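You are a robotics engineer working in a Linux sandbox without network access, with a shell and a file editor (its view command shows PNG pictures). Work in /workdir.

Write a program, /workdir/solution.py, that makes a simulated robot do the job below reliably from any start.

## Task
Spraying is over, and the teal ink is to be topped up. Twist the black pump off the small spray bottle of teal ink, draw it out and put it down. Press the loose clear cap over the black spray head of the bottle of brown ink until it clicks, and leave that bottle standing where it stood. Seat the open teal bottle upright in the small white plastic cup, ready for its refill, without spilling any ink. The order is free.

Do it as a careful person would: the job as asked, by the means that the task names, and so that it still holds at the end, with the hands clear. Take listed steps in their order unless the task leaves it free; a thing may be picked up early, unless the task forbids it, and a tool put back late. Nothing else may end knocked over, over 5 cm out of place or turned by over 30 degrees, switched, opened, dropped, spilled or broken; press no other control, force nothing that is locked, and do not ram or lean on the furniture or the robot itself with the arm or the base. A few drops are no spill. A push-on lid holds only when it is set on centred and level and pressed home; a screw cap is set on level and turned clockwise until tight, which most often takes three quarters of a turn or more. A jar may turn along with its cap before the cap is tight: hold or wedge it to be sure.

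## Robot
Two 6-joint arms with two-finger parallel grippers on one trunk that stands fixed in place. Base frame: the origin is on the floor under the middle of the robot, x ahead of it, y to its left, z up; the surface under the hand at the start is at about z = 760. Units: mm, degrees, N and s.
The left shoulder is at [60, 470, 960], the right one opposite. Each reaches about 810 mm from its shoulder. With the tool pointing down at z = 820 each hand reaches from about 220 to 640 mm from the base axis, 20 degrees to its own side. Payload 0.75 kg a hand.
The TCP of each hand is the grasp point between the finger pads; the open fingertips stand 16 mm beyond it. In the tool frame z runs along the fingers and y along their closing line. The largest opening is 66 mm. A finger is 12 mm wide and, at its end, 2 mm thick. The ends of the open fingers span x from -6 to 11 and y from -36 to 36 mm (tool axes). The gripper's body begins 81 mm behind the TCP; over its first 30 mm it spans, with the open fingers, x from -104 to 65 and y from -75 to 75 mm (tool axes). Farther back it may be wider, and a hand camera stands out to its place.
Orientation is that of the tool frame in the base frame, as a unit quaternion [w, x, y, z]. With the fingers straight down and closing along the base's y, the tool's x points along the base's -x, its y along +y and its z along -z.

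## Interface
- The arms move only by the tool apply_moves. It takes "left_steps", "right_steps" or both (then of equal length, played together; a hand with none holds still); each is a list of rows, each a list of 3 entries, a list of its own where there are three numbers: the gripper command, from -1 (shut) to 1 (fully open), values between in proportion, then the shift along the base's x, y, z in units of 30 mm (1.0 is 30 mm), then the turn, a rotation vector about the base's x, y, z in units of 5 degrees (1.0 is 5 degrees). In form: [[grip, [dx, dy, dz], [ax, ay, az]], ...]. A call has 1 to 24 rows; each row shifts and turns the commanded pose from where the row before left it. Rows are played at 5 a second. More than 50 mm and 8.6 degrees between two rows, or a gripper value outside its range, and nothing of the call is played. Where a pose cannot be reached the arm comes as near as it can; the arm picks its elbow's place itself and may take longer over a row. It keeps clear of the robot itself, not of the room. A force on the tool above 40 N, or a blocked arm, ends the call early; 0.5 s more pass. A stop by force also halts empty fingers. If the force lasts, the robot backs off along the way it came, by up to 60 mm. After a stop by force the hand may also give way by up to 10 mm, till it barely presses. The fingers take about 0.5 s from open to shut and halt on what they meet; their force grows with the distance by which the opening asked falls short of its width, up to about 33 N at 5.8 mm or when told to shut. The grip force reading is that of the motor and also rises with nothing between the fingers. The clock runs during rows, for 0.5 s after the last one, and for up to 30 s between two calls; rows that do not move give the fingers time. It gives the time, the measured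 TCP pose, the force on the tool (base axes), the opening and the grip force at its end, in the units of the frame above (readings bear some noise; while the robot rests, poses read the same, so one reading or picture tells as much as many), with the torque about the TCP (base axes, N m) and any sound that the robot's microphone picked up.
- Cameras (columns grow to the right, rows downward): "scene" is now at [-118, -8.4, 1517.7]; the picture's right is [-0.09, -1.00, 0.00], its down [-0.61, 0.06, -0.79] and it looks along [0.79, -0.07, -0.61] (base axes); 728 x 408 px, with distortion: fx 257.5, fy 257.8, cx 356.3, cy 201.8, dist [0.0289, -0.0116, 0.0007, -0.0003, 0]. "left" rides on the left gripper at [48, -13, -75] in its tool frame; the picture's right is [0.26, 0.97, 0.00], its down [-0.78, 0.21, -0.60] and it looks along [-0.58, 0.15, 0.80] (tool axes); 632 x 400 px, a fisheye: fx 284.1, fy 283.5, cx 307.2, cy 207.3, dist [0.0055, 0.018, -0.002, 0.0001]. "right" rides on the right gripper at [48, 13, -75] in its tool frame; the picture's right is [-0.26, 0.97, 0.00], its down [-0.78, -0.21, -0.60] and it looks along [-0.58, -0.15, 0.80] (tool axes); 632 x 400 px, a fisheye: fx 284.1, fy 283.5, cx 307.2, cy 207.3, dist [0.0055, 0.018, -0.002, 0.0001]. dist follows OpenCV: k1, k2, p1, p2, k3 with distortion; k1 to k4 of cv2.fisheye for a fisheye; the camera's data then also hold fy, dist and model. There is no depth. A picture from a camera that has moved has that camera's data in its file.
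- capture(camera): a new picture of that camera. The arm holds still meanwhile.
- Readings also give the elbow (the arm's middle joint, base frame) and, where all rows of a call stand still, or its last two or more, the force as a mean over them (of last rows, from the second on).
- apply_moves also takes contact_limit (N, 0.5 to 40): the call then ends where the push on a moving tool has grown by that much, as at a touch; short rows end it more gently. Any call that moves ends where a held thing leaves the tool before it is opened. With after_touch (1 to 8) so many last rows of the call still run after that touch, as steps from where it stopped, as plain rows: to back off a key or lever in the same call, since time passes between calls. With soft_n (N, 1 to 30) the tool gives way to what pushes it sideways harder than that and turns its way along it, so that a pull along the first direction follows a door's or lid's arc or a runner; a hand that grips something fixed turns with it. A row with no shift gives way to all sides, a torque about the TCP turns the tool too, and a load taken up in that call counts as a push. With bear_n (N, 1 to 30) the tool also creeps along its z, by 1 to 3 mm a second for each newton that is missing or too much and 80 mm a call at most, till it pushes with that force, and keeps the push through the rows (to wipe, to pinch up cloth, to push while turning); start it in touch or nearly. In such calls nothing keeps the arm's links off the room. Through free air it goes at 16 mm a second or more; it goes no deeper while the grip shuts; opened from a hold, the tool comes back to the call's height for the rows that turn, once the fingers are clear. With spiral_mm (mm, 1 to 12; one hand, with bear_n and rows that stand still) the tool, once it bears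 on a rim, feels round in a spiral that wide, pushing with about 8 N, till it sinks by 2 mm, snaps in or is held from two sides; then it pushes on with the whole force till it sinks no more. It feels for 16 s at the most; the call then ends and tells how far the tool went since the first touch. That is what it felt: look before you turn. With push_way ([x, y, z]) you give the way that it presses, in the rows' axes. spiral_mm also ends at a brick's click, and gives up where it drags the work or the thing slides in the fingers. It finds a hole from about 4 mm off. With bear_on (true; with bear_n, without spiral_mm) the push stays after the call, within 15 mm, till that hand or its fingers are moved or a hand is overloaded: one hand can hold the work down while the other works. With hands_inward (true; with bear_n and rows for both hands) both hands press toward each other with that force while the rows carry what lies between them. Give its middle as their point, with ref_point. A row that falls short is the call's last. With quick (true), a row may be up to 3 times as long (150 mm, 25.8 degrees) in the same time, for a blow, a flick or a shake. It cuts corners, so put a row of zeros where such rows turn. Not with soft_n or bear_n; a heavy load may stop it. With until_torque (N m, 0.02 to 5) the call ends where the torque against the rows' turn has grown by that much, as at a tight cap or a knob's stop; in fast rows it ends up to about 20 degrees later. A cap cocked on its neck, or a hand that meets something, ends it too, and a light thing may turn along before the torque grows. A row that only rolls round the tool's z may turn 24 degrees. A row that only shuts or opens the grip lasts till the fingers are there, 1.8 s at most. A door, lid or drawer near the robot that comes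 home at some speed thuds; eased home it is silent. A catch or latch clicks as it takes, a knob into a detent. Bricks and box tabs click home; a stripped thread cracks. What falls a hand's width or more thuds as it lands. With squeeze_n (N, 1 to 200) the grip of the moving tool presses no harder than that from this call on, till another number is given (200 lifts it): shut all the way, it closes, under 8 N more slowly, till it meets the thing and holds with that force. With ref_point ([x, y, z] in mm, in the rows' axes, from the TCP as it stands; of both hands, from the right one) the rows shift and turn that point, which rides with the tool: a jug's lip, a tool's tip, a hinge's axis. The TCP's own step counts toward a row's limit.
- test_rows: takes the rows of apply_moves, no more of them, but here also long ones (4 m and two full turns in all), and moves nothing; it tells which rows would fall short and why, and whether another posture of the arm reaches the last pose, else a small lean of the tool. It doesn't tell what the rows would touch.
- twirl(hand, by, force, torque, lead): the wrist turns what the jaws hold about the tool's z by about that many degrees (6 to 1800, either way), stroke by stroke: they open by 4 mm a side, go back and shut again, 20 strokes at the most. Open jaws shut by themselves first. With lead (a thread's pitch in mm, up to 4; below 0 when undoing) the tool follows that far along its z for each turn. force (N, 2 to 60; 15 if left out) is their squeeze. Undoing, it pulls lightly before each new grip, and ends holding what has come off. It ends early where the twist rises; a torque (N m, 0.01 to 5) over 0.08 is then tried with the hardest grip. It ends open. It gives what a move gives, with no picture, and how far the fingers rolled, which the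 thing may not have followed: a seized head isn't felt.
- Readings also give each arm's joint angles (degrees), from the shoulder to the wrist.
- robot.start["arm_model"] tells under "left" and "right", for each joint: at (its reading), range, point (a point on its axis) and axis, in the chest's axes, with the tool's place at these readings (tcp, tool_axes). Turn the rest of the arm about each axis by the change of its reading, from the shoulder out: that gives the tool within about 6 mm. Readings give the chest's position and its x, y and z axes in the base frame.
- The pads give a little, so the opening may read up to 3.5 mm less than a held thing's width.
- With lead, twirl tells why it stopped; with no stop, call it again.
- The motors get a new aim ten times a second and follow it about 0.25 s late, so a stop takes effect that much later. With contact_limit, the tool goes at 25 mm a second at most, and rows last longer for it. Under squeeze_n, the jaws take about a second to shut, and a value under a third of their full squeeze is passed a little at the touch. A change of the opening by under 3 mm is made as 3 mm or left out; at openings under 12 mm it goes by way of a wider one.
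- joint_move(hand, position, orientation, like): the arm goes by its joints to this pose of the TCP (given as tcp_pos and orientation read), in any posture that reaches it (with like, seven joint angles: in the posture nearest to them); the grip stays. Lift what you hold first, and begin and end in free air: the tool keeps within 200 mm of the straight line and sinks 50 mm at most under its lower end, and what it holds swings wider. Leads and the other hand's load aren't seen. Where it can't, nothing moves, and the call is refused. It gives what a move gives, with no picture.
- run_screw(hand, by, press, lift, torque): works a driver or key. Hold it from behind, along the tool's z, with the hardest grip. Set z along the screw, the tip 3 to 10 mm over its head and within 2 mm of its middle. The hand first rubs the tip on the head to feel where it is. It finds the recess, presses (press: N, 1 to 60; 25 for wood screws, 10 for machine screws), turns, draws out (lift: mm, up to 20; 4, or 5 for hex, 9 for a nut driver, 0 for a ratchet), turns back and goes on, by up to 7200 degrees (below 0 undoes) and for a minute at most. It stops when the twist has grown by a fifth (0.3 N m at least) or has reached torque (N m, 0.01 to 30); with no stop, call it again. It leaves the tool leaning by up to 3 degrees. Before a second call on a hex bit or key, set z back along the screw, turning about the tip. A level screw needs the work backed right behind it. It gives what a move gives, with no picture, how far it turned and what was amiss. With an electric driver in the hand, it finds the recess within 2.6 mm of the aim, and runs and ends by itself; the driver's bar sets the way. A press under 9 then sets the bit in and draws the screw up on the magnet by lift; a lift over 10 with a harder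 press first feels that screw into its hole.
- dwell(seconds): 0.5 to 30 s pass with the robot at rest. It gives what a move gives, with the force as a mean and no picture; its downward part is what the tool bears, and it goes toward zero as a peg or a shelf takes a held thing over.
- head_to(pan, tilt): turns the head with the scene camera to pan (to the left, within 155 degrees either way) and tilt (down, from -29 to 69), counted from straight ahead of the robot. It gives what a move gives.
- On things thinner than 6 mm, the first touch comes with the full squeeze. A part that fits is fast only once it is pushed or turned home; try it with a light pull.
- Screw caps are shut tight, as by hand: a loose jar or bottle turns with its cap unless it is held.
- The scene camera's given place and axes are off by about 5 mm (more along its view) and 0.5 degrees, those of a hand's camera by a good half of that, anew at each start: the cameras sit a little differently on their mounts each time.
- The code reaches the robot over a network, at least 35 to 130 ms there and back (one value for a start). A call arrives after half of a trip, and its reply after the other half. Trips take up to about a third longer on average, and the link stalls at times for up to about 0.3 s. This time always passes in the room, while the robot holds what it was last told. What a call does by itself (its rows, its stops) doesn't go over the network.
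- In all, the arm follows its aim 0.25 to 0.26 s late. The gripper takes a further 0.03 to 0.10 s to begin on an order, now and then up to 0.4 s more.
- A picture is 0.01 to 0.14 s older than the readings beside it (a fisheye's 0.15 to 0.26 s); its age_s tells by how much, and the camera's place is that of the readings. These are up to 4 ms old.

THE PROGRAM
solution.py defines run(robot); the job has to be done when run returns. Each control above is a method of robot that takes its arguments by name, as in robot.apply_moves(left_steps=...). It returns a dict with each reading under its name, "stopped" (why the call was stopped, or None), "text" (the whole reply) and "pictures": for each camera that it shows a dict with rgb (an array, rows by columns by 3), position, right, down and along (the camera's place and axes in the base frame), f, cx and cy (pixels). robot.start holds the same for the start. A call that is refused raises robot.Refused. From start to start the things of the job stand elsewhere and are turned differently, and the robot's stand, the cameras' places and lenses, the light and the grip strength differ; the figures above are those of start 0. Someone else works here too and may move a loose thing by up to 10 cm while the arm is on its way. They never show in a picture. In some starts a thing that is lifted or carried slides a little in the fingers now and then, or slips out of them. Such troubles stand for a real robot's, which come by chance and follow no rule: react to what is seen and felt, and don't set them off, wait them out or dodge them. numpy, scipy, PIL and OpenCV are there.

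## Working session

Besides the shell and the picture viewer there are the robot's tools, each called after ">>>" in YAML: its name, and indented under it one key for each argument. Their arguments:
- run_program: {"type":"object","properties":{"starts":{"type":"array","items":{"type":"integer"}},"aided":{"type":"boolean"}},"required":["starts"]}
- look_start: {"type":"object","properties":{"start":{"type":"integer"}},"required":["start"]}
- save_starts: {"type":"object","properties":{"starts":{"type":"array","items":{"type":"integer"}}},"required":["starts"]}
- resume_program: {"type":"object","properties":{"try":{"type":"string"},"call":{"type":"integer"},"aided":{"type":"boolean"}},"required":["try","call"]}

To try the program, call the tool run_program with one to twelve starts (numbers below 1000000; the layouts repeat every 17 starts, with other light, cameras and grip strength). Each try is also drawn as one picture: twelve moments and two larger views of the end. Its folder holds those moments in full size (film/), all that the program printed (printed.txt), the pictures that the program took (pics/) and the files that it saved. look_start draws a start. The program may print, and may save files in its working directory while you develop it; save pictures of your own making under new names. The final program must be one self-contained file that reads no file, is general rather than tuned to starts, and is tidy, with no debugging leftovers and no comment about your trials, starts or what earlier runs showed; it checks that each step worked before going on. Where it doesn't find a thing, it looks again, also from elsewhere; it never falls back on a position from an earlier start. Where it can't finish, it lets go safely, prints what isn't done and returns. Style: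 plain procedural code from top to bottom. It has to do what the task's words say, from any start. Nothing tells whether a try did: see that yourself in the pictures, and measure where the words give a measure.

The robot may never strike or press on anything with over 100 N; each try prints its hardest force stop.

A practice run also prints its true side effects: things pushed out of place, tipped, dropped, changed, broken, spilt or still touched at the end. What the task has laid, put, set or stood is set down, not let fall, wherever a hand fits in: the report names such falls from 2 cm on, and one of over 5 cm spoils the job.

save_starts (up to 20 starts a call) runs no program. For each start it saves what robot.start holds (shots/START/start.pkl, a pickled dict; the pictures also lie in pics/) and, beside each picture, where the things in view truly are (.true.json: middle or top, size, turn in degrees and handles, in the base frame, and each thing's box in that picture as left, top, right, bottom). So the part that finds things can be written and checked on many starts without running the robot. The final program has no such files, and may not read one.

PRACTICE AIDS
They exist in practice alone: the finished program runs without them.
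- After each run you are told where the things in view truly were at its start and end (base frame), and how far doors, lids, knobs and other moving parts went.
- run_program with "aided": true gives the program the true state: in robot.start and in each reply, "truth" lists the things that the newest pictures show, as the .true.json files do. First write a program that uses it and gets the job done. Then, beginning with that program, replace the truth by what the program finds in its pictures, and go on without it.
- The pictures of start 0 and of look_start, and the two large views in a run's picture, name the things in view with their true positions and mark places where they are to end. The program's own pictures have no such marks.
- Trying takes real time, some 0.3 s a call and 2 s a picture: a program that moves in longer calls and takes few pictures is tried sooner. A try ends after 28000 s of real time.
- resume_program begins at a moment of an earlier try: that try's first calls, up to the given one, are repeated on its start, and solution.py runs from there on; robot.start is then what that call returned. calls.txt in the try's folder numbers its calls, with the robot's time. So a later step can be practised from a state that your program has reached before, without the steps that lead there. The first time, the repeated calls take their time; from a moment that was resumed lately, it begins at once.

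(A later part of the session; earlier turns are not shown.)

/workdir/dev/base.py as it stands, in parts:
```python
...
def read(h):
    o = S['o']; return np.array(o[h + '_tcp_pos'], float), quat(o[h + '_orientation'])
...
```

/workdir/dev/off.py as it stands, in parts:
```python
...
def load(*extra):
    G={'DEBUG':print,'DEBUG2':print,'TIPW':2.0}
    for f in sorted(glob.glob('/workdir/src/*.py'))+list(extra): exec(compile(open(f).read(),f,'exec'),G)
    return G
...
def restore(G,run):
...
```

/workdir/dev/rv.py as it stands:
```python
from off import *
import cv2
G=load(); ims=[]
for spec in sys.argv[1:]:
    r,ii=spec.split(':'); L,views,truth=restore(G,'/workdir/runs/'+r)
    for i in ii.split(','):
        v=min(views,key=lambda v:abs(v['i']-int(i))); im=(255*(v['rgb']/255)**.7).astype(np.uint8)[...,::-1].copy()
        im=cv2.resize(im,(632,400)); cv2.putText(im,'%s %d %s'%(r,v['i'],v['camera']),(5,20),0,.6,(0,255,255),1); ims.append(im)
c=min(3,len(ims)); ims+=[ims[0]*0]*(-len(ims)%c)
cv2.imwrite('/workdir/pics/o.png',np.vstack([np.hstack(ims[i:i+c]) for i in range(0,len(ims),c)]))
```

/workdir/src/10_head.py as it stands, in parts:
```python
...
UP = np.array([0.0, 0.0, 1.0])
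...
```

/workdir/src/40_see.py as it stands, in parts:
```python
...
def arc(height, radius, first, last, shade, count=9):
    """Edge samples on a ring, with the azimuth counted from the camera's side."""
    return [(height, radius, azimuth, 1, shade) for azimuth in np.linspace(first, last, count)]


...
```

>>> run_program:
  starts: [1,3,5,12]
  aided: true

```text
start 1: the program ran to its end; ended at 765 s after 664 calls; force stops 0; side effects: none; picture: runs/027_start1/film.png
truly, at the start (base frame, mm): teal ink mister middle [470.0, -100.0, 797.0], turned -90.0 degrees; brown ink mister pump collar middle [470.0, 50.0, 806.0], turned -90.0 degrees; mixing cup top [487.0, 138.0, 764.0], turned 95.0 degrees; brown ink mister spray head middle [470.0, 50.0, 859.0], slid to -0.0 (shut 0.0, open 5.0); brown ink mister clear overcap middle [380.0, 150.0, 775.0], turned -90.0 degrees; teal ink mister spray head middle [470.0, -100.0, 859.0], slid to -0.0 (shut 0.0, open 5.0); teal ink mister clear overcap middle [470.0, -100.0, 856.0], turned -90.0 degrees; teal ink mister pump collar middle [470.0, -100.0, 806.0], turned -90.0 degrees; mixing cup middle [487.0, 138.0, 788.0], turned 95.0 degrees; brown ink mister middle [470.0, 50.0, 797.0], turned -90.0 degrees
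truly, at the end (base frame, mm): teal ink mister middle [489.0, 139.0, 801.0], turned -3.0 degrees; brown ink mister pump collar middle [470.0, 50.0, 806.0], turned -90.0 degrees; mixing cup top [488.0, 137.0, 764.0], turned 95.0 degrees; teal ink mister clear overcap middle [398.0, 253.0, 773.0], turned 128.0 degrees; teal ink mister pump collar middle [367.0, 214.0, 775.0], turned 128.0 degrees; brown ink mister spray head middle [470.0, 50.0, 859.0], slid to -0.0 (shut 0.0, open 5.0); brown ink mister clear overcap middle [470.0, 50.0, 856.0], turned -89.0 degrees; mixing cup middle [488.0, 137.0, 788.0], turned 95.0 degrees
truly, parts that move: brown ink mister spray head slides from 0 (shut) to 5 (open) mm: -0 at the start, -0 to -0 on the way, -0 at the end; teal ink mister spray head slides from 0 (shut) to 5 (open) mm: -0 at the start, -0 to -0 on the way, -0 at the end; heat tool switch slides from 0 (shut) to 8 (open) mm: 0 at the start, 0 to 0 on the way, 0 at the end
[67 #69] INJECT cap [36.97 83.87  0.  ]
[67 #69] INJECT brown [-32.39 -17.41   0.  ]
[117 #99] found again cap [381.75 150.39 760.  ]
Trouble: the cap was not where it had been seen.
[179 #154] found again brown [472.38  49.73 760.  ]
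Trouble: the brown was not where it had been seen.
[290 #265] over [-0.39  0.06 99.51]
[316 #292]   TEXT apply_moves ['heard: snap']
[322 #298] INJECT teal [-14.57 -83.59   0.  ]
[359 #331] found again teal [ 470.83 -100.2   760.  ]
Trouble: the teal was not where it had been seen.
[616 #529] INJECT cup [ 79.57 -25.33   0.  ]
[726 #630] found again cup [489.85 138.18 760.  ]
Trouble: the cup was not where it had been seen.
[758 #660] seated [ 2.43 -2.29  4.  ] 0.8912986800319107
done 7 []
cpu 39.097280768

start 3: the program ran to its end; ended at 650 s after 574 calls; force stops 0; side effects: none; picture: runs/027_start3/film.png
truly, at the start (base frame, mm): teal ink mister middle [520.0, -150.0, 797.0], turned -90.0 degrees; brown ink mister pump collar middle [520.0, 0.0, 806.0], turned -90.0 degrees; mixing cup top [473.0, 182.0, 764.0], turned -40.0 degrees; teal ink mister spray head middle [520.0, -150.0, 859.0], slid to -0.0 (shut 0.0, open 5.0); teal ink mister clear overcap middle [520.0, -150.0, 856.0], turned -90.0 degrees; teal ink mister pump collar middle [520.0, -150.0, 806.0], turned -90.0 degrees; brown ink mister clear overcap middle [430.0, 100.0, 775.0], turned -90.0 degrees; brown ink mister spray head middle [520.0, 0.0, 859.0], slid to -0.0 (shut 0.0, open 5.0); mixing cup middle [473.0, 182.0, 788.0], turned -40.0 degrees; brown ink mister middle [520.0, 0.0, 797.0], turned -90.0 degrees; felt wax dauber middle [650.0, -380.0, 793.0], turned -90.0 degrees
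truly, at the end (base frame, mm): teal ink mister middle [473.0, 183.0, 801.0], turned -27.0 degrees; brown ink mister pump collar middle [520.0, 0.0, 806.0], turned -90.0 degrees; mixing cup top [476.0, 180.0, 764.0], turned -40.0 degrees; teal ink mister pump collar middle [408.0, 307.0, 775.0], turned 152.0 degrees; teal ink mister clear overcap middle [428.0, 352.0, 773.0], turned 152.0 degrees; teal ink mister spray head middle [429.0, 355.0, 773.0], slid to -0.0 (shut 0.0, open 5.0); mixing cup middle [476.0, 180.0, 788.0], turned -40.0 degrees
truly, parts that move: teal ink mister spray head slides from 0 (shut) to 5 (open) mm: -0 at the start, -0 to -0 on the way, -0 at the end; brown ink mister spray head slides from 0 (shut) to 5 (open) mm: -0 at the start, -0 to -0 on the way, -0 at the end
[63 #69] INJECT cap [-71.83   1.03   0.  ]
[63 #69] INJECT brown [-50.55   0.59   0.  ]
[112 #99] found again cap [432.66 104.1  760.  ]
Trouble: the cap was not where it had been seen.
[180 #164] found again brown [525.56   3.78 760.  ]
Trouble: the brown was not where it had been seen.
[266 #246] over [-0.26 -0.16 97.78]
[285 #266]   TEXT apply_moves ['heard: snap']
[291 #272] INJECT teal [20.62 64.23  0.  ]
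[326 #305] found again teal [ 524.61 -143.82  760.  ]
Trouble: the teal was not where it had been seen.
[563 #487] INJECT cup [ 13.94 -61.5    0.  ]
[599 #520] found again cup [475.8  186.07 760.  ]
Trouble: the cup was not where it had been seen.
[644 #570] seated [1.55 0.1  4.  ] 0.959287622602495
done 7 []
cpu 37.019552761

start 5: the program ran to its end; ended at 1126 s after 1044 calls; force stops 0; side effects: none; picture: runs/027_start5/film.png
truly, at the start (base frame, mm): teal ink mister middle [474.0, 262.0, 797.0], turned -45.0 degrees; brown ink mister pump collar middle [368.0, 368.0, 806.0], turned -45.0 degrees; mixing cup top [330.0, 431.0, 764.0], turned 85.0 degrees; brown ink mister spray head middle [368.0, 368.0, 859.0], slid to -0.0 (shut 0.0, open 5.0); teal ink mister spray head middle [474.0, 262.0, 859.0], slid to -0.0 (shut 0.0, open 5.0); teal ink mister clear overcap middle [474.0, 262.0, 856.0], turned -45.0 degrees; brown ink mister middle [368.0, 368.0, 797.0], turned -45.0 degrees; teal ink mister pump collar middle [474.0, 262.0, 806.0], turned -45.0 degrees; mixing cup middle [330.0, 431.0, 788.0], turned 85.0 degrees; brown ink mister clear overcap middle [233.0, 375.0, 775.0], turned -45.0 degrees
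truly, at the end (base frame, mm): teal ink mister middle [398.0, 249.0, 797.0], turned 1.0 degrees; brown ink mister pump collar middle [368.0, 368.0, 806.0], turned -45.0 degrees; mixing cup top [330.0, 431.0, 764.0], turned 85.0 degrees; brown ink mister spray head middle [368.0, 368.0, 859.0], slid to -0.0 (shut 0.0, open 5.0); brown ink mister clear overcap middle [368.0, 368.0, 856.0], turned -55.0 degrees; mixing cup middle [330.0, 431.0, 788.0], turned 85.0 degrees; brown ink mister middle [368.0, 368.0, 797.0], turned -45.0 degrees; filigree diamond ornament middle [423.0, 639.0, 763.0], turned -45.0 degrees; paint-stained paper sheet middle [427.0, 682.0, 762.0], its own corners [[249.0, 645.0, 761.0], [403.0, 502.0, 761.0], [595.0, 717.0, 778.0], [451.0, 862.0, 765.0]], 100% lying open; scroll ornament middle [465.0, 666.0, 763.0], turned -45.0 degrees; acanthus leaf ornament middle [395.0, 710.0, 764.0], turned -45.0 degrees; clock dial ornament middle [458.0, 709.0, 763.0], turned -45.0 degrees; silicone craft mat middle [519.0, 647.0, 760.0], turned -45.0 degrees; water mister middle [519.0, 736.0, 776.0], turned 68.0 degrees
truly, parts that move: brown ink mister spray head slides from 0 (shut) to 5 (open) mm: -0 at the start, -0 to -0 on the way, -0 at the end; teal ink mister spray head slides from 0 (shut) to 5 (open) mm: -0 at the start, -0 to -0 on the way, -0 at the end; heat tool switch slides from 0 (shut) to 8 (open) mm: 0 at the start, 0 to 0 on the way, 0 at the end
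[64 #69] INJECT cap [ 28.45 -41.39   0.  ]
[64 #69] INJECT brown [ 73.05 -19.42   0.  ]
[131 #119] found again cap [234.99 371.26 760.  ]
Trouble: the cap was not where it had been seen.
[193 #177] found again brown [368.35 362.47 760.  ]
Trouble: the brown was not where it had been seen.
[293 #279] over [-0.59 -0.21 99.84]
[325 #314]   TEXT apply_moves ['heard: snap']
[331 #320] INJECT teal [-47.9  -29.31   0.  ]
Trouble: the teal is nowhere to be seen.
[479 #463] found again teal [474.89 256.83 760.  ]
Trouble: the teal was not where it had been seen.
[669 #606] INJECT cup [-72.54 -49.94   0.  ]
[707 #637] found again cup [348.88 140.33 760.  ]
Trouble: the cup was not where it had been seen.
[738 #667] found again cup [447.    74.08 760.  ]
Trouble: the cup was not where it had been seen.
[768 #697] found again cup [516.38  44.08 760.  ]
Trouble: the cup was not where it had been seen.
Trouble: the cup is nowhere to be seen.
Trouble: the cup is nowhere to be seen.
done 6 []
cpu 44.262817529

start 12: the program ran to its end; ended at 707 s after 635 calls; force stops 0; side effects: none; picture: runs/027_start12/film.png
truly, at the start (base frame, mm): teal ink mister middle [420.0, -150.0, 797.0], turned -90.0 degrees; brown ink mister pump collar middle [420.0, 0.0, 806.0], turned -90.0 degrees; mixing cup top [417.0, 58.0, 764.0], turned 179.0 degrees; teal ink mister spray head middle [420.0, -150.0, 859.0], slid to -0.0 (shut 0.0, open 5.0); teal ink mister clear overcap middle [420.0, -150.0, 856.0], turned -90.0 degrees; teal ink mister pump collar middle [420.0, -150.0, 806.0], turned -90.0 degrees; brown ink mister spray head middle [420.0, 0.0, 859.0], slid to -0.0 (shut 0.0, open 5.0); brown ink mister clear overcap middle [330.0, 100.0, 775.0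], turned -90.0 degrees; brown ink mister middle [420.0, 0.0, 797.0], turned -90.0 degrees; mixing cup middle [417.0, 58.0, 788.0], turned 179.0 degrees; felt wax dauber middle [550.0, -380.0, 793.0], turned -90.0 degrees; filigree diamond ornament middle [651.0, 153.0, 763.0], turned -90.0 degrees; keyhole ornament middle [668.0, 185.0, 763.0], turned -90.0 degrees; paint-stained paper sheet middle [684.0, 180.0, 762.0], its own corners [[532.0, 280.0, 761.0], [540.0, 70.0, 761.0], [828.0, 86.0, 778.0], [829.0, 290.0, 765.0]], 100% lying open
truly, at the end (base frame, mm): teal ink mister middle [298.0, 116.0, 797.0], turned -38.0 degrees; brown ink mister pump collar middle [420.0, 0.0, 806.0], turned -90.0 degrees; mixing cup top [417.0, 58.0, 764.0], turned 179.0 degrees; teal ink mister clear overcap middle [345.0, 302.0, 773.0], turned 137.0 degrees; teal ink mister spray head middle [347.0, 304.0, 773.0], slid to -0.0 (shut 0.0, open 5.0); teal ink mister pump collar middle [314.0, 263.0, 775.0], turned 137.0 degrees; felt wax dauber middle [550.0, -380.0, 793.0], turned -90.0 degrees; paper violet middle [558.0, 442.0, 789.0], turned -90.0 degrees; brown ink mister spray head middle [420.0, 0.0, 859.0], slid to -0.0 (shut 0.0, open 5.0); brown ink mister clear overcap middle [420.0, 0.0, 856.0], turned -64.0 degrees; paper violet middle [556.0, 498.0, 789.0], turned -90.0 degrees
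truly, parts that move: teal ink mister spray head slides from 0 (shut) to 5 (open) mm: -0 at the start, -0 to -0 on the way, -0 at the end; brown ink mister spray head slides from 0 (shut) to 5 (open) mm: -0 at the start, -0 to -0 on the way, -0 at the end; heat tool switch slides from 0 (shut) to 8 (open) mm: 0 at the start, 0 to 0 on the way, 0 at the end
[63 #69] INJECT cap [73.82 49.07  0.  ]
[63 #69] INJECT brown [84.4 -3.6  0. ]
[114 #99] found again cap [335.28  99.71 760.  ]
Trouble: the cap was not where it had been seen.
[176 #153] found again brown [425.61  -1.08 760.  ]
Trouble: the brown was not where it had been seen.
[227 #200] found again cap [322.96  90.39 760.  ]
Trouble: the cap was not where it had been seen.
[275 #248] over [ 0.08  0.66 97.04]
[294 #267]   TEXT apply_moves ['heard: snap']
[301 #273] INJECT teal [ 59.09 -20.52   0.  ]
[397 #366] found again teal [ 425.92 -151.5   760.  ]
Trouble: the teal was not where it had been seen.
[631 #548] INJECT cup [91.02 25.25  0.  ]
Trouble: the left hand cannot reach [ 514.   80. 1004.].
Trouble: the left hand cannot reach [ 514.   80. 1004.].
Trouble: the left hand cannot reach [ 514.   80. 1004.].
Trouble: the left hand cannot reach [ 514.   80. 1004.].
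Trouble: the left hand cannot reach [ 514.   80. 1004.].
done 6 []
cpu 40.651346094
```

```bash
cd /workdir && for s in 5 12; do echo == $s; grep -E "search|locate|TROUBLE|INJECT|found again|pump in sight|lift|cup costs" runs/027_start$s/fine.txt | cut -c1-170 | tail -n +5; done; grep -h "pump in sight" runs/027_start{1,3}/fine.txt
```

```text
== 5
[64 #69] search cap [234.04501695 371.39235767 760.        ] 0.8153546001624344  next [0.8153546  0.44796051 0.39040244 0.37406289]
[64 #69] INJECT cap [ 28.45 -41.39   0.  ]
[64 #69] INJECT brown [ 73.05 -19.42   0.  ]
[87 #77] locate cap [258.15 329.99 760.  ] [-4.34 -0.02  0.  ] 0.12
[110 #99] search cap [352.49  38.76 760.  ] 0.4898790843169611  next [0.49 0.48 0.41 0.4 ]
[131 #119] search cap [234.99 371.26 760.  ] 1.208430224842285  next [1.21 0.5  0.5  0.47]
[131 #119] found again cap [234.99 371.26 760.  ]
[131 #119] TROUBLE the cap was not where it had been seen
[140 #127] locate cap [233.93 371.75 760.  ] [-1.06  0.49  0.  ] 1.74
[147 #132] locate cap [235.63 371.   760.  ] [ 1.7  -0.74  0.  ] 1.15
[171 #155] locate brown [442.06 343.24 760.  ] [-0.03 -1.73  0.  ] -0.1
[193 #177] search brown [368.35 362.47 760.  ] 0.39385015370992205 0.08826139 next [0.39 0.06 0.04 0.03]
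[193 #177] found again brown [368.35 362.47 760.  ]
[193 #177] TROUBLE the brown was not where it had been seen
[238 #223] locate cap [373.58 246.73 760.  ] [-0.46  0.34  0.  ] 1.32
[250 #234] locate cap [373.14 246.84 760.  ] [-0.45  0.11  0.  ] 1.62
[256 #238] locate cap [373.55 246.7  760.  ] [ 0.41 -0.14  0.  ] 1.56
[275 #255] locate brown [369.95 363.73 760.  ] [1.6  1.26 0.  ] 0.87
[278 #259] locate brown [369.87 363.59 760.  ] [-0.08 -0.13  0.  ] 0.8
[331 #320] locate brown [369.58 363.56 760.  ] [-0.29 -0.03  0.  ] 0.53
[331 #320] INJECT teal [-47.9  -29.31   0.  ]
[342 #331] locate teal [426.23 230.25 760.  ] [0.09 2.17 0.  ] -0.02
[364 #353] search teal [474.27 256.83 760.  ] 0.9478765899617092 0.008293656 next [0.95 0.03 0.02 0.02]
[364 #353] search teal [346.77 331.83 760.  ] 0.027014440903447918 0.052085046 next [0.95 0.03 0.02 0.02]
[385 #373] search teal [474.27 256.21 760.  ] 0.8201169843061371 0.002879012 next [0.82 0.08 0.08 0.06]
[385 #373] search teal [287.39 409.33 760.  ] 0.08442483508510913 0.078377225 next [0.82 0.08 0.08 0.06]
[407 #393] search teal [455.52 -47.54 760.  ] 0.13206426213371816 0.058974113 next [0.13 0.1  0.06 0.06]
[429 #413] search teal [329.27  91.21 760.  ] 0.12691676315697642 0.10330322 next [0.13 0.11 0.07 0.06]
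[449 #433] search teal [475.52 257.46 760.  ] 0.40444599781260027 0.037155714 next [0.4  0.09 0.05 0.04]
[449 #433] search teal [398.02 211.83 760.  ] 0.09157595843048102 0.062132593 next [0.4  0.09 0.05 0.04]
[449 #433] TROUBLE the teal is nowhere to be seen
[458 #441] locate teal [424.36 229.16 760.  ] [-1.78  1.07  0.  ] -0.02
[479 #463] search teal [474.89 256.83 760.  ] 0.9487728648809431 -0.0090719415 next [0.95 0.02 0.01 0.01]
[479 #463] found again teal [474.89 256.83 760.  ]
[479 #463] TROUBLE the teal was not where it had been seen
[488 #471] locate teal [474.79 256.85 760.  ] [-0.1   0.01  0.  ] 0.97
[492 #475] locate teal [474.24 256.9  760.  ] [-0.55  0.06  0.  ] 1.22
[564 #536] lift 2.086358815759695
[589 #551] lift 13.01859892465825
[591 #555] lift 13.997656754857644
[591 #555] lift 13.997656754857644
[591 #555] lift 13.997656754857644
[598 #559] lift 93.69484657643522
[598 #559] lift 93.69484657643522
[630 #580] pump in sight 244
[669 #606] INJECT cup [-72.54 -49.94   0.  ]
[669 #606] cup costs [8.01 8.08 7.98 8.18 8.   8.31 8.06 8.52 8.23]
[684 #615] locate cup [257.33 377.55 760.  ] [-2.17 -0.9   0.  ] 0.15
[707 #637] search cup [348.88 140.33 760.  ] 0.7560205153731692  next [0.76 0.51 0.42 0.39]
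[707 #637] found again cup [348.88 140.33 760.  ]
[707 #637] TROUBLE the cup was not where it had been seen
[707 #637] cup costs [0. 0. 0. 0. 0. 0. 0. 0. 0.]
[717 #645] locate cup [344.62 135.74 760.  ] [-4.25 -4.59  0.  ] 0.21
[738 #667] search cup [447.    74.08 760.  ] 0.7096631841346542  next [0.71 0.45 0.44 0.44]
[738 #667] found again cup [447.    74.08 760.  ]
[738 #667] TROUBLE the cup was not where it had been seen
[738 #667] cup costs [10.59 10.86 10.73 11.52 11.27 12.52 12.17 14.44 14.01]
[748 #675] locate cup [451.12  81.32 760.  ] [4.12 7.24 0.  ] 0.16
[768 #697] search cup [516.38  44.08 760.  ] 0.6501000893735385  next [0.65 0.63 0.57 0.54]
[768 #697] found again cup [516.38  44.08 760.  ]
[768 #697] TROUBLE the cup was not where it had been seen
[768 #697] cup costs [inf inf inf inf inf inf inf inf inf]
[810 #742] locate body [373.57 225.11 760.  ] [-0.47 -0.28  0.  ] 1.2
[818 #750] locate body [374.23 224.03 760.  ] [ 0.66 -1.08  0.  ] 0.75
[825 #756] locate body [373.33 224.89 760.  ] [-0.9   0.85  0.  ] 1.21
[850 #776] locate cup [520.    34.87 760.  ] [ 3.62 -9.21  0.  ] 0.17
[872 #798] search cup [375.13 112.83 760.  ] 0.4180537034010943  next [0.42 0.41 0.35 0.33]
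[894 #818] search cup [623.88 187.83 760.  ] 0.39560466754735585  next [0.4  0.39 0.32 0.32]
[915 #838] search cup [ 582.   -244.05  760.  ] 0.3886011527740981  next [0.39 0.39 0.35 0.31]
[936 #858] search cup [302.    65.33 760.  ] 0.43474418849316415  next [0.43 0.41 0.4  0.39]
[955 #878] search cup [673.88  55.33 760.  ] 0.46125070616682856  next [0.46 0.42 0.35 0.33]
[955 #878] TROUBLE the cup is nowhere to be seen
[955 #878] cup costs [10.1  12.97 13.07 23.28 23.44   inf   inf   inf   inf]
[966 #886] locate cup [515.85  48.6  760.  ] [-0.53  4.52  0.  ] -0.02
[988 #908] search cup [374.5 112.2 760. ] 0.41723773153361055  next [0.42 0.35 0.35 0.35]
[1010 #928] search cup [412.63 207.2  760.  ] 0.41297395488772154  next [0.41 0.37 0.35 0.34]
[1031 #948] search cup [578.88 -64.05 760.  ] 0.4541727007378029  next [0.45 0.4  0.37 0.36]
[1052 #968] search cup [305.75  68.45 760.  ] 0.4462731288163278  next [0.45 0.39 0.37 0.36]
[1071 #988] search cup [670.13  57.83 760.  ] 0.4401485053449963  next [0.44 0.39 0.35 0.35]
[1071 #988] TROUBLE the cup is nowhere to be seen
[1120 #1040] locate body [398.19 245.04 760.  ] [ 3.15 -1.35  0.  ] 0.97
== 12
[63 #69] INJECT cap [73.82 49.07  0.  ]
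[63 #69] INJECT brown [84.4 -3.6  0. ]
[92 #77] locate cap [410.93 148.73 760.  ] [2.53 0.89 0.  ] 0.22
[114 #99] search cap [335.28  99.71 760.  ] 1.2218737766718473  next [1.22 0.41 0.41 0.35]
[114 #99] found again cap [335.28  99.71 760.  ]
[114 #99] TROUBLE the cap was not where it had been seen
[124 #107] locate cap [334.53  98.14 760.  ] [-0.75 -1.58  0.  ] 1.17
[130 #111] locate cap [338.11 100.09 760.  ] [3.58 1.95 0.  ] 0.94
[153 #131] locate brown [505.86  -8.46 760.  ] [-4.12 -3.63  0.  ] -0.24
[176 #153] search brown [425.61  -1.08 760.  ] 1.2103480637590485 0.24111313 next [1.21 0.07 0.04 0.02]
[176 #153] found again brown [425.61  -1.08 760.  ]
[176 #153] TROUBLE the brown was not where it had been seen
[204 #178] locate cap [323.99  91.47 760.  ] [ 0.41 -3.3   0.  ] 0.85
[227 #200] search cap [322.96  90.39 760.  ] 1.1381598827070343  next [1.14 0.37 0.36 0.33]
[227 #200] found again cap [322.96  90.39 760.  ]
[227 #200] TROUBLE the cap was not where it had been seen
[236 #208] locate cap [323.14  92.94 760.  ] [0.18 2.55 0.  ] 1.21
[243 #212] locate cap [322.47  93.53 760.  ] [-0.67  0.59  0.  ] 1.27
[261 #229] locate brown [425.1   -0.97 760.  ] [-0.51  0.12  0.  ] 1.17
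[264 #233] locate brown [425.15  -1.1  760.  ] [ 0.05 -0.13  0.  ] 1.26
[301 #273] locate brown [425.24  -1.13 760.  ] [ 0.09 -0.03  0.  ] 1.13
[301 #273] INJECT teal [ 59.09 -20.52   0.  ]
[315 #284] locate teal [ 479.38 -176.63  760.  ] [-5.29 -3.87  0.  ] -0.1
[335 #306] search teal [ 424.67 -152.13  760.  ] 0.8385996899337005 0.019861933 next [0.84 0.06 0.03 0.03]
[335 #306] search teal [ 324.67 -180.25  760.  ] 0.0596526386096884 0.05003588 next [0.84 0.06 0.03 0.03]
[353 #326] search teal [ 425.3  -152.75  760.  ] 0.8120398612559564 0.013984677 next [0.81 0.01 0.   0.  ]
[353 #326] search teal [472.8  159.12 760.  ] 0.010311786499646479 -0.009001694 next [0.81 0.01 0.   0.  ]
[376 #346] search teal [ 565.3  -352.75  760.  ] 0.02445153277052101 0.039251965 next [0.02 0.02 0.01 0.01]
[397 #366] search teal [ 425.92 -151.5   760.  ] 1.0141840493040377 -0.060605068 next [1.01 0.05 0.05 0.05]
[397 #366] found again teal [ 425.92 -151.5   760.  ]
[397 #366] TROUBLE the teal was not where it had been seen
[408 #374] locate teal [ 425.66 -152.61  760.  ] [-0.27 -1.11  0.  ] 0.92
[414 #380] locate teal [ 425.43 -152.46  760.  ] [-0.23  0.15  0.  ] 1.38
[447 #413] locate teal [317.84   5.24 760.  ] [15.26 -5.53  0.  ] 1.12
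[457 #422] locate teal [317.86   6.99 760.  ] [0.02 1.75 0.  ] 0.96
[461 #426] locate teal [317.38   7.07 760.  ] [-0.48  0.08  0.  ] 1.28
[528 #482] lift 1.6239295682437387
[551 #495] lift 9.11566397203012
[554 #499] lift 10.130919328079472
[554 #499] lift 10.130919328079472
[554 #499] lift 10.130919328079472
[561 #503] lift 96.15665440639464
[561 #503] lift 96.15665440639464
[593 #524] pump in sight 406
[631 #548] INJECT cup [91.02 25.25  0.  ]
[631 #548] cup costs [17.6  19.46 19.32 25.13 24.83   inf   inf   inf   inf]
[631 #548] TROUBLE the left hand cannot reach [ 514.   80. 1004.]
[631 #548] cup costs [17.6  19.46 19.32 25.13 24.83   inf   inf   inf   inf]
[631 #548] TROUBLE the left hand cannot reach [ 514.   80. 1004.]
[631 #548] cup costs [17.6  19.46 19.32 25.13 24.83   inf   inf   inf   inf]
[631 #548] TROUBLE the left hand cannot reach [ 514.   80. 1004.]
[631 #548] cup costs [17.6  19.46 19.32 25.13 24.83   inf   inf   inf   inf]
[631 #548] TROUBLE the left hand cannot reach [ 514.   80. 1004.]
[631 #548] cup costs [17.6  19.46 19.32 25.13 24.83   inf   inf   inf   inf]
[631 #548] TROUBLE the left hand cannot reach [ 514.   80. 1004.]
[701 #631] locate body [303.21 115.3  760.  ] [ 0.63 -0.46  0.  ] 1.16
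[577 #505] pump in sight 354
[523 #461] pump in sight 439
```

```bash
cd /workdir && awk -F'[#\\]]' '$2>=380 && $2<=413' runs/027_start12/fine.txt | grep -v "step\|settle" | cut -c1-210; echo; grep -h "search \(teal\|brown\)" runs/02[4-7]*/fine.txt | grep "#69\]" | sed 's/next.*//' | awk '{print $4, $(NF-1), $NF}' | awk '{printf "%s %.2f %.3f; ", $1,$2,$3}'
```

```text
[414 #380] locate teal [ 425.43 -152.46  760.  ] [-0.23  0.15  0.  ] 1.38
[414 #380]    truth [('teal', [420.0, -150.0, 797.0], 0, -90.0)]
[417 #381] right pose [ 425.47 -153.22  842.05] F [2.8, 2.7, 0.2] T [0.03, 0.04, -0.03] w 25.9 gf 22.0 e [-0.01  1.38  0.38 -0.1   0.01  0.  ]
[419 #383]    moved right [-0.6  0.1 -1. ]
[420 #385] held teal slid -0.3 across 0.3 turned 0.1 1.6 2 [ 426.68 -154.01  772.64] 25.9 tool [-0.79 -0.56 82.38]
[420 #385]    truth [('teal', [421.0, -151.0, 810.0], 1, -90.0)]
[422 #387]    moved right [-0.3  0.4 -0. ]
[423 #389] held teal slid 0.0 across 0.0 turned 0.0 1.57 2 [ 427.1  -154.64  785.25] 25.9 tool [-0.79 -0.56 82.38]
[423 #389]    truth [('teal', [421.0, -152.0, 823.0], 1, -90.0)]
[429 #391]    moved right [0.4 0.  0.9]
[430 #393] held teal slid 0.0 across 0.0 turned 0.0 1.87 2 [301.76  10.81 784.18] 25.9 tool [-0.79 -0.56 82.38]
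[430 #393]    truth [('teal', [296.0, 13.0, 822.0], 1, -68.0)]
[432 #395]    moved right [-0.1  2.1  2.7]
[432 #395]    creep [  0.2   2.6 -32.3] lead -1.58 free -inf model -0.32 -4.5
[432 #396]    creep [ -0.3   1.6 -32.4] lead -1.58 free -1.58 model -0.32 -1.8
[433 #397]    creep [ -0.8   0.4 -32.7] lead -1.58 free -1.58 model -0.32 -1.9
[434 #398]    creep [  0.2  -0.2 -32.8] lead -1.57 free -1.58 model -0.32 -1.5
[435 #399]    creep [ -0.5  -1.4 -32.6] lead -0.25 free -1.57 model -0.32 4.2
[435 #400]    creep [  0.   -1.1 -32.3] lead -0.76 free -0.25 model -0.32 -0.7
[436 #401]    creep [ -0.9  -0.7 -32.6] lead -0.73 free -0.25 model -0.32 0.1
[437 #402]    creep [ -0.6   0.  -31.8] lead -0.76 free -0.25 model -0.32 3.3
[438 #403]    creep [ -0.3   0.5 -30.3] lead -0.40 free -0.25 model -0.32 0.7
[438 #404]    creep [ -0.2  -0.3 -28.7] lead -0.29 free -0.25 model -0.32 2.7
[439 #405]    creep [ -0.2  -0.7 -25.5] lead -0.34 free -0.25 model -0.32 2.3
[440 #406]    creep [ -0.6  -1.4 -24.2] lead -0.23 free -0.25 model -0.32 3.6
[441 #407]    creep [ -0.9  -1.8 -24.1] lead 0.05 free -0.25 model -0.32 3.2
[441 #407] right pose [302.36  12.22 841.52] F [-11.2, -21.6, 3.2] T [0.19, -0.09, -0.03] w 25.9 gf 22.1 e [-0.07 -0.05  0.53 -0.1   0.13  0.1 ]
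[441 #407] put [ 0.91  1.77 -0.86]
[446 #411]    moved right [ 0.3  0.4 -0.7]
[447 #413] locate teal [317.84   5.24 760.  ] [15.26 -5.53  0.  ] 1.12
[447 #413]    truth [('teal', [313.0, 7.0, 797.0], 0, -68.0)]

brown 0.59 -0.063; brown 0.50 0.084; teal 0.62 -0.063; brown 1.04 0.153; teal 0.93 -0.032; brown 0.93 0.134; teal 0.90 -0.043; brown 0.95 0.089; teal 0.65 -0.101; brown 1.03 0.137; teal 0.94 -0.044; brown 0.65 -0.082; brown 0.51 0.081; teal 0.67 -0.075; brown 0.94 0.098; teal 0.65 -0.117; brown 1.01 0.140; teal 0.95 -0.021; brown 0.97 0.150; teal 0.97 -0.040; brown 1.08 0.156; teal 0.85 -0.024; brown 0.52 0.090; teal 0.55 -0.067; brown 1.00 0.153; teal 0.97 -0.032; brown 0.96 0.117; teal 0.87 -0.025; brown 1.02 0.158; teal 0.90 -0.053; brown 1.04 -0.059; brown 1.04 0.142; teal 1.04 -0.059; brown 1.00 0.161; teal 0.93 -0.020; brown 1.01 0.143; teal 0.92 -0.034; brown 0.53 -0.060; brown 0.51 0.078; teal 0.58 -0.060; 
```

```bash
cd /workdir/dev && python3 rv.py 027_start5:614,620,624,628,632,636
```

```text
(no output)
```

View /workdir/pics/o.png

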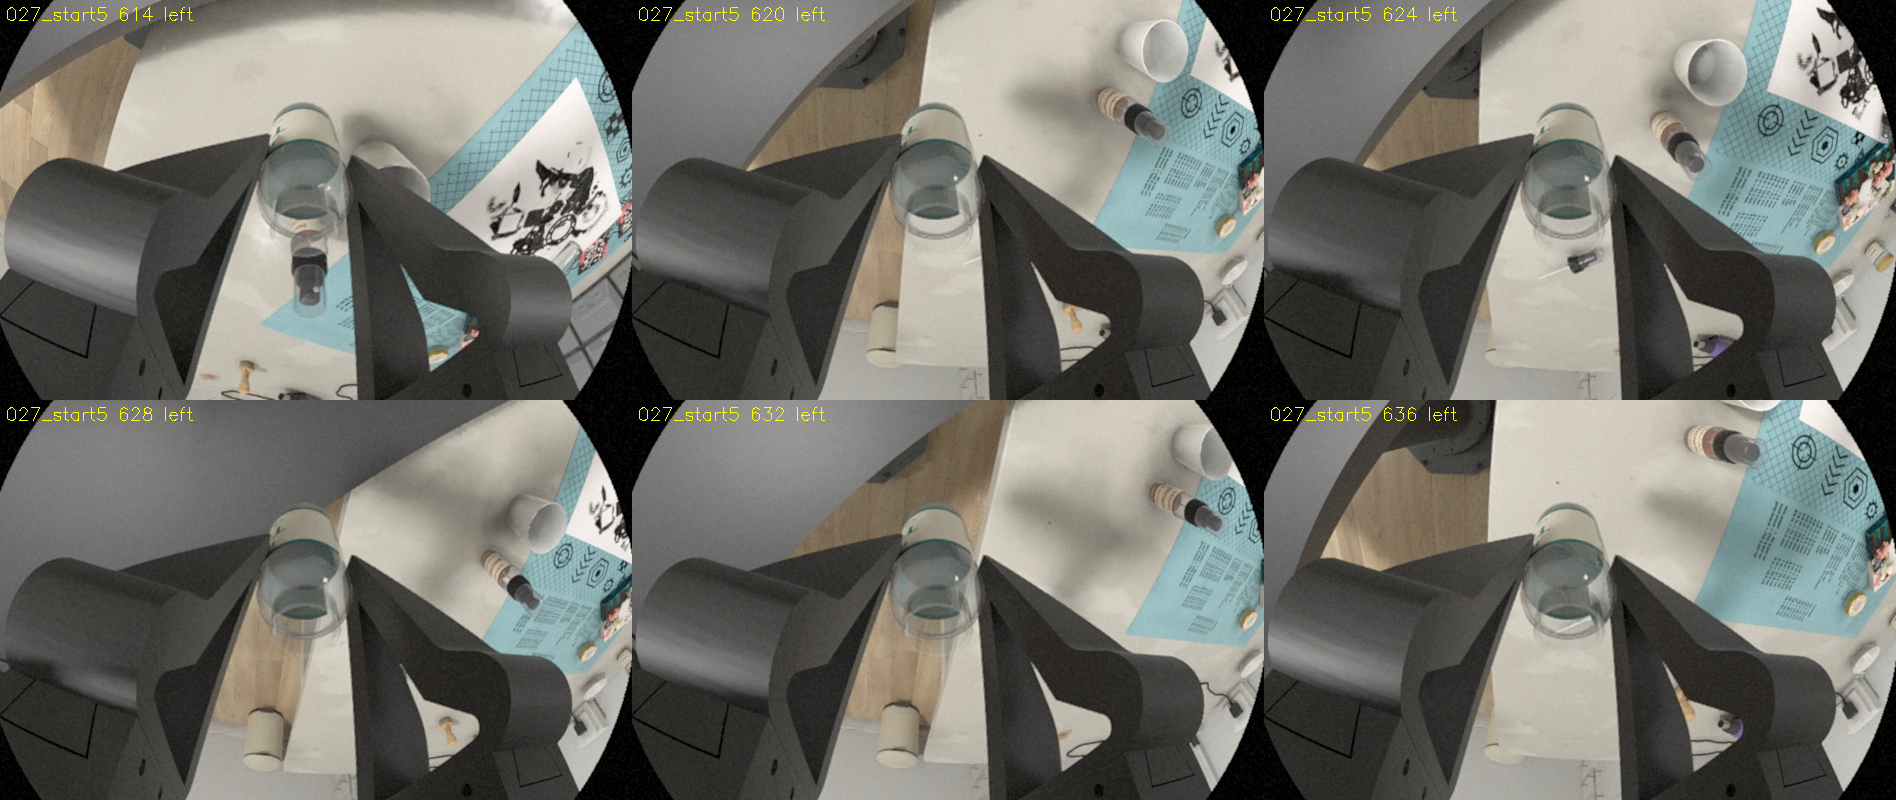

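```bash
cd /workdir/dev && python3 - <<'EOF'
import pickle,numpy as np
L=pickle.load(open('/workdir/runs/027_start12/log.pkl','rb'))
for i in range(393,414):
    n,k,o=L[i]
    t=[(t['centre'],t.get('tilt')) for t in o.get('truth') or [] if t['name']=='teal ink mister']
    rows=k.get('right_steps')
    print(i,n,o.get('right_tcp_pos'),o.get('right_contact_force'),o.get('right_grip_width'),t,len(rows) if rows else '', np.round(30*np.sum([r[1] for r in rows],0),1) if rows else '')
EOF
```

```text
393 apply_moves [299.2, 5.3, 850.6] [1.4, 2.3, 4.6] 25.9 [([297.0, 12.0, 807.0], 1)] 3 [ -0.6  -2.1 -27.8]
394 apply_moves [298.8, 4.7, 849.4] [-5.4, -8.4, -4.5] 25.9 [([297.0, 11.0, 806.0], 1)] 1 [ 2.   1.4 12.5]
395 apply_moves [299.1, 5.5, 849.4] [-1.2, -2.7, -1.8] 25.9 [([297.0, 12.0, 806.0], 1)] 1 [-0.4  2.8 -0.1]
396 apply_moves [299.2, 6.3, 849.7] [-1.8, -3.8, -1.9] 25.9 [([297.0, 13.0, 806.0], 1)] 1 [-0.3  0.7  0. ]
397 apply_moves [298.2, 6.9, 849.9] [-0.9, -1.4, -1.5] 25.9 [([297.0, 13.0, 806.0], 1)] 1 [-0.7 -0.1 -0. ]
398 apply_moves [298.7, 7.7, 849.6] [-1.2, -4.3, 4.2] 25.9 [([297.0, 15.0, 806.0], 1)] 1 [ -0.7  -1.3 -12.6]
399 apply_moves [298.5, 7.6, 849.2] [-4.8, -10.9, -0.7] 25.9 [([297.0, 15.0, 805.0], 1)] 1 [-0.4 -0.7  4.5]
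400 apply_moves [299.3, 7.1, 849.6] [-0.2, 1.0, 0.1] 25.9 [([297.0, 14.0, 805.0], 1)] 1 [ 2.1 -1.5  0. ]
401 apply_moves [299.1, 6.6, 848.7] [5.6, 9.7, 3.3] 25.9 [([297.0, 13.0, 805.0], 1)] 1 [-2.1  0.6  0. ]
402 apply_moves [298.9, 6.3, 847.3] [-9.3, -18.6, 0.7] 25.9 [([297.0, 13.0, 803.0], 1)] 1 [ 0.8  2.  -5.1]
403 apply_moves [298.9, 7.1, 845.8] [-6.5, -15.4, 2.7] 25.9 [([297.0, 14.0, 802.0], 1)] 1 [-0.1  0.4 -2.7]
404 apply_moves [299.0, 7.6, 842.5] [-6.7, -13.3, 2.3] 25.9 [([297.0, 14.0, 799.0], 1)] 1 [ 0.5 -0.3 -2.7]
405 apply_moves [299.3, 8.1, 841.2] [-6.3, -13.0, 3.6] 25.9 [([297.0, 15.0, 797.0], 1)] 1 [-0.1 -0.1 -2.7]
406 apply_moves [299.4, 8.4, 841.1] [-11.2, -21.6, 3.2] 25.9 [([297.0, 15.0, 797.0], 1)] 1 [-0.2 -0.4 -2.7]
407 apply_moves [299.2, 8.6, 842.1] [-7.4, -14.8, -4.4] 25.9 [([297.0, 15.0, 798.0], 1)] 1 [ 1.8  1.3 14.8]
408 apply_moves [299.0, 8.9, 842.4] [-1.0, -1.1, -1.1] 51.8 [([310.0, 9.0, 798.0], 4)] 2 [0 0 0]
409 apply_moves [298.6, 8.6, 896.0] [-1.0, -2.0, -8.9] 51.8 [([313.0, 7.0, 797.0], 0)] 8 [-0.3  0.3 68.6]
410 apply_moves [298.4, 8.8, 896.4] [0.5, 2.9, -2.2] 51.8 [([313.0, 7.0, 797.0], 0)] 1 [ -1.3  -1.8 -13.7]
411 dwell [298.2, 8.2, 896.6] [0.4, 1.4, -3.0] 51.8 [([313.0, 7.0, 797.0], 0)]  
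412 capture None None None [([313.0, 7.0, 797.0], 0)]  
413 apply_moves [280.5, -26.7, 956.6] [10.9, 21.3, 0.9] 51.8 [([313.0, 7.0, 797.0], 0)] 4 [-21.  -39.4  64.6]
```

```bash
cd /workdir && sed -n 405,412p runs/027_start12/calls.txt | cut -c1-200; cat > solution.py <<'EOF'
def run(robot):
    def T(o):
        print(o['clock'], o['right_tcp_pos'], o['right_grip_width'], o['right_grip_force'], [(t['centre'], t.get('tilt')) for t in o.get('truth') or [] if t['name'] == 'teal ink mister'])
    T(robot.start)
    for w in (30, 34, 38, 43, 52):
        T(robot.apply_moves(right_steps=[[2 * w / 66 - 1, [0, 0, 0], [0, 0, 0]]] * 2, squeeze_n=200))
    T(robot.dwell(seconds=1))
EOF
```

```text
405 439.9 s apply_moves
406 440.7 s apply_moves
407 441.4 s apply_moves
408 442.6 s apply_moves
409 444.7 s apply_moves
410 445.6 s apply_moves
411 446.7 s dwell
412 446.8 s capture
```

>>> resume_program:
  try: "027_start12"
  call: 407
  aided: true

```text
start 12: the program ran to its end; ended at 448 s after 6 calls; force stops 0; side effects: none; picture: runs/028_start12/film.png
truly, at the start (base frame, mm): teal ink mister middle [420.0, -150.0, 797.0], turned -90.0 degrees; brown ink mister pump collar middle [420.0, 0.0, 806.0], turned -90.0 degrees; mixing cup top [417.0, 58.0, 764.0], turned 179.0 degrees; teal ink mister spray head middle [420.0, -150.0, 859.0], slid to -0.0 (shut 0.0, open 5.0); teal ink mister clear overcap middle [420.0, -150.0, 856.0], turned -90.0 degrees; teal ink mister pump collar middle [420.0, -150.0, 806.0], turned -90.0 degrees; brown ink mister spray head middle [420.0, 0.0, 859.0], slid to -0.0 (shut 0.0, open 5.0); brown ink mister clear overcap middle [330.0, 100.0, 775.0], turned -90.0 degrees; brown ink mister middle [420.0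, 0.0, 797.0], turned -90.0 degrees; mixing cup middle [417.0, 58.0, 788.0], turned 179.0 degrees; felt wax dauber middle [550.0, -380.0, 793.0], turned -90.0 degrees; filigree diamond ornament middle [651.0, 153.0, 763.0], turned -90.0 degrees; keyhole ornament middle [668.0, 185.0, 763.0], turned -90.0 degrees; paint-stained paper sheet middle [684.0, 180.0, 762.0], its own corners [[532.0, 280.0, 761.0], [540.0, 70.0, 761.0], [828.0, 86.0, 778.0], [829.0, 290.0, 765.0]], 100% lying open
truly, at the end (base frame, mm): teal ink mister middle [299.0, 14.0, 797.0], turned -68.0 degrees; brown ink mister pump collar middle [420.0, 0.0, 806.0], turned -90.0 degrees; mixing cup top [417.0, 58.0, 764.0], turned 179.0 degrees; teal ink mister pump collar middle [299.0, 14.0, 806.0], turned -68.0 degrees; teal ink mister clear overcap middle [299.0, 14.0, 856.0], turned -68.0 degrees; teal ink mister spray head middle [299.0, 14.0, 859.0], slid to -0.0 (shut 0.0, open 5.0); brown ink mister clear overcap middle [420.0, 0.0, 856.0], turned -64.0 degrees; brown ink mister spray head middle [420.0, 0.0, 859.0], slid to -0.0 (shut 0.0, open 5.0); brown ink mister middle [420.0, 0.0, 797.0], turned -90.0 degrees; mixing cup middle [417.0, 58.0, 788.0], turned 179.0 degrees; filigree diamond ornament middle [651.0, 153.0, 763.0], turned -90.0 degrees; keyhole ornament middle [668.0, 185.0, 763.0], turned -90.0 degrees; paint-stained paper sheet middle [684.0, 180.0, 762.0], its own corners [[532.0, 280.0, 761.0], [540.0, 70.0, 761.0], [828.0, 86.0, 778.0], [829.0, 290.0, 765.0]], 100% lying open; scroll ornament middle [700.0, 142.0, 763.0], turned -90.0 degrees; paper violet middle [558.0, 442.0, 789.0], turned -90.0 degrees; silicone craft mat middle [725.0, 90.0, 760.0], turned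 -90.0 degrees
truly, parts that move: teal ink mister spray head slides from 0 (shut) to 5 (open) mm: -0 at the start, -0 to -0 on the way, -0 at the end; brown ink mister spray head slides from 0 (shut) to 5 (open) mm: -0 at the start, -0 to -0 on the way, -0 at the end
441.4 [299.1, 8.8, 842.1] 25.9 22.1 [([297.0, 15.0, 798.0], 1)]
442.4 [298.9, 9.1, 842.4] 30.0 0.1 [([299.0, 14.0, 797.0], 1)]
443.5 [298.9, 9.6, 842.4] 34.0 0.0 [([299.0, 14.0, 797.0], 0)]
444.5 [299.7, 9.1, 842.5] 37.7 0.1 [([299.0, 14.0, 797.0], 0)]
445.4 [299.7, 10.0, 842.5] 42.9 0.1 [([299.0, 14.0, 797.0], 0)]
446.6 [299.6, 10.0, 842.5] 51.8 0.0 [([299.0, 14.0, 797.0], 0)]
448.1 [299.6, 9.9, 842.6] 51.8 0.1 [([299.0, 14.0, 797.0], 0)]
```

```bash
cd /workdir/dev && cat > tint.py <<'EOF'
from off import *
import re
G=load(); UP=G['UP']; arc=G['arc']
def tint(views,foot,mode):
    out=[]
    for v in views:
        def col(sh):
            p=G['project'](v,G['edge_points'](np.array(sh),foot[None],UP[None],v['place'][0])[0][0])
            ok=G['sample'](G['view_mask'](v),p)>.99; c=G['sample'](v['rgb'],p)
            return (c[:,0]-c[:,1])/(c[:,0]+c[:,1]+10),ok
        a,oa=col(arc(6,15,-40,40,0)+arc(48.8,15.1,-40,40,0)); b,ob=col(arc(19,15.2,-40,40,0)+arc(43,15.2,-40,40,0))
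        if mode==1: out+=list((a-b)[oa&ob])
        else:
            g=np.percentile(((v['rgb'][::4,::4,0]-v['rgb'][::4,::4,1])/(v['rgb'][::4,::4,0]+v['rgb'][::4,::4,1]+10))[v['grey'][::4,::4]>np.percentile(v['grey'],60)],75)
            out+=list((a-g)[oa])
    return np.mean(out) if out else 0
for r in sys.argv[1:]:
    L,views,truth=restore(G,'/workdir/runs/'+r); s=''
    for m in re.finditer(r'#(\d+)\] search (teal|brown) \[([^\]]*)\] ([\d.]+)',open('/workdir/runs/%s/fine.txt'%r).read()):
        if float(m[4])<.35: continue
        i=int(m[1]); vs=[v for v in views if v['i']<i and v['camera']!='scene']; vs=vs if i<75 else vs[-5:]
        f=np.array(m[3].split(),float); T=vs[-1]['truth']
        nm=min(('teal','brown'),key=lambda n:np.linalg.norm(np.array(T[n+' ink mister']['centre'])-f))
        s+='%s %.3f %.3f %.3f | '%(nm[0],G['ink_tint'](vs,f),tint(vs,f,1),tint(vs,f,2))
    print(r,s)
EOF
python3 tint.py 027_start{1,3,5,12} 026_start{2,4,8,9,11,39} 025_start{6,7,10,22}; grep -h "search cup" ../runs/027_start{1,3}/fine.txt | cut -c1-130
```

```text
027_start1 t -0.059 -0.086 -0.105 | b 0.142 0.067 0.095 | t -0.059 -0.086 -0.105 | b 0.140 0.072 0.099 | t -0.050 -0.084 -0.100 | 
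027_start3 b 0.143 0.070 0.104 | t -0.034 -0.053 -0.074 | b 0.203 0.129 0.161 | t -0.089 -0.112 -0.131 | 
027_start5 t -0.060 -0.041 -0.077 | b 0.078 0.035 0.051 | t -0.060 -0.041 -0.077 | b 0.088 0.010 0.040 | t 0.008 -0.044 -0.056 | t 0.003 -0.076 -0.086 | t 0.037 -0.006 -0.031 | t -0.009 -0.065 -0.077 | 
027_start12 b 0.161 0.077 0.106 | t -0.020 -0.064 -0.076 | b 0.241 0.144 0.169 | t 0.020 -0.028 -0.042 | t 0.014 -0.031 -0.050 | t -0.060 -0.074 -0.092 | 
026_start2 b 0.156 0.077 0.108 | t -0.024 -0.067 -0.080 | 
026_start4 b 0.153 0.075 0.103 | t -0.032 -0.068 -0.084 | 
026_start8 b 0.117 0.038 0.068 | t -0.025 -0.068 -0.082 | 
026_start9 b 0.158 0.078 0.105 | t -0.053 -0.083 -0.100 | 
026_start11 b 0.150 0.074 0.102 | t -0.040 -0.072 -0.087 | 
026_start39 b 0.090 0.053 0.069 | t -0.067 -0.049 -0.083 | 
025_start6 b 0.098 0.057 0.069 | t -0.117 -0.098 -0.139 | 
025_start7 b 0.140 0.062 0.091 | t -0.021 -0.056 -0.072 | 
025_start10 b 0.137 0.063 0.092 | t -0.044 -0.078 -0.094 | 
025_start22 t -0.082 -0.065 -0.102 | b 0.081 0.043 0.059 | t -0.075 -0.058 -0.094 | 
[67 #69] search cup [489.64963396 136.6366278  760.        ] 1.3004881089817781  next [1.30048811 0.33353659 0.26760617 0.24974367
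[726 #630] search cup [489.85 138.18 760.  ] 0.9982587590604509  next [1.   0.48 0.44 0.44]
[63 #69] search cup [475.61802868 185.69407486 760.        ] 1.0591335149995087  next [1.05913351 0.25999534 0.22319515 0.21415967
[599 #520] search cup [475.8  186.07 760.  ] 1.5508466842435038  next [1.55 0.43 0.41 0.4 ]
```

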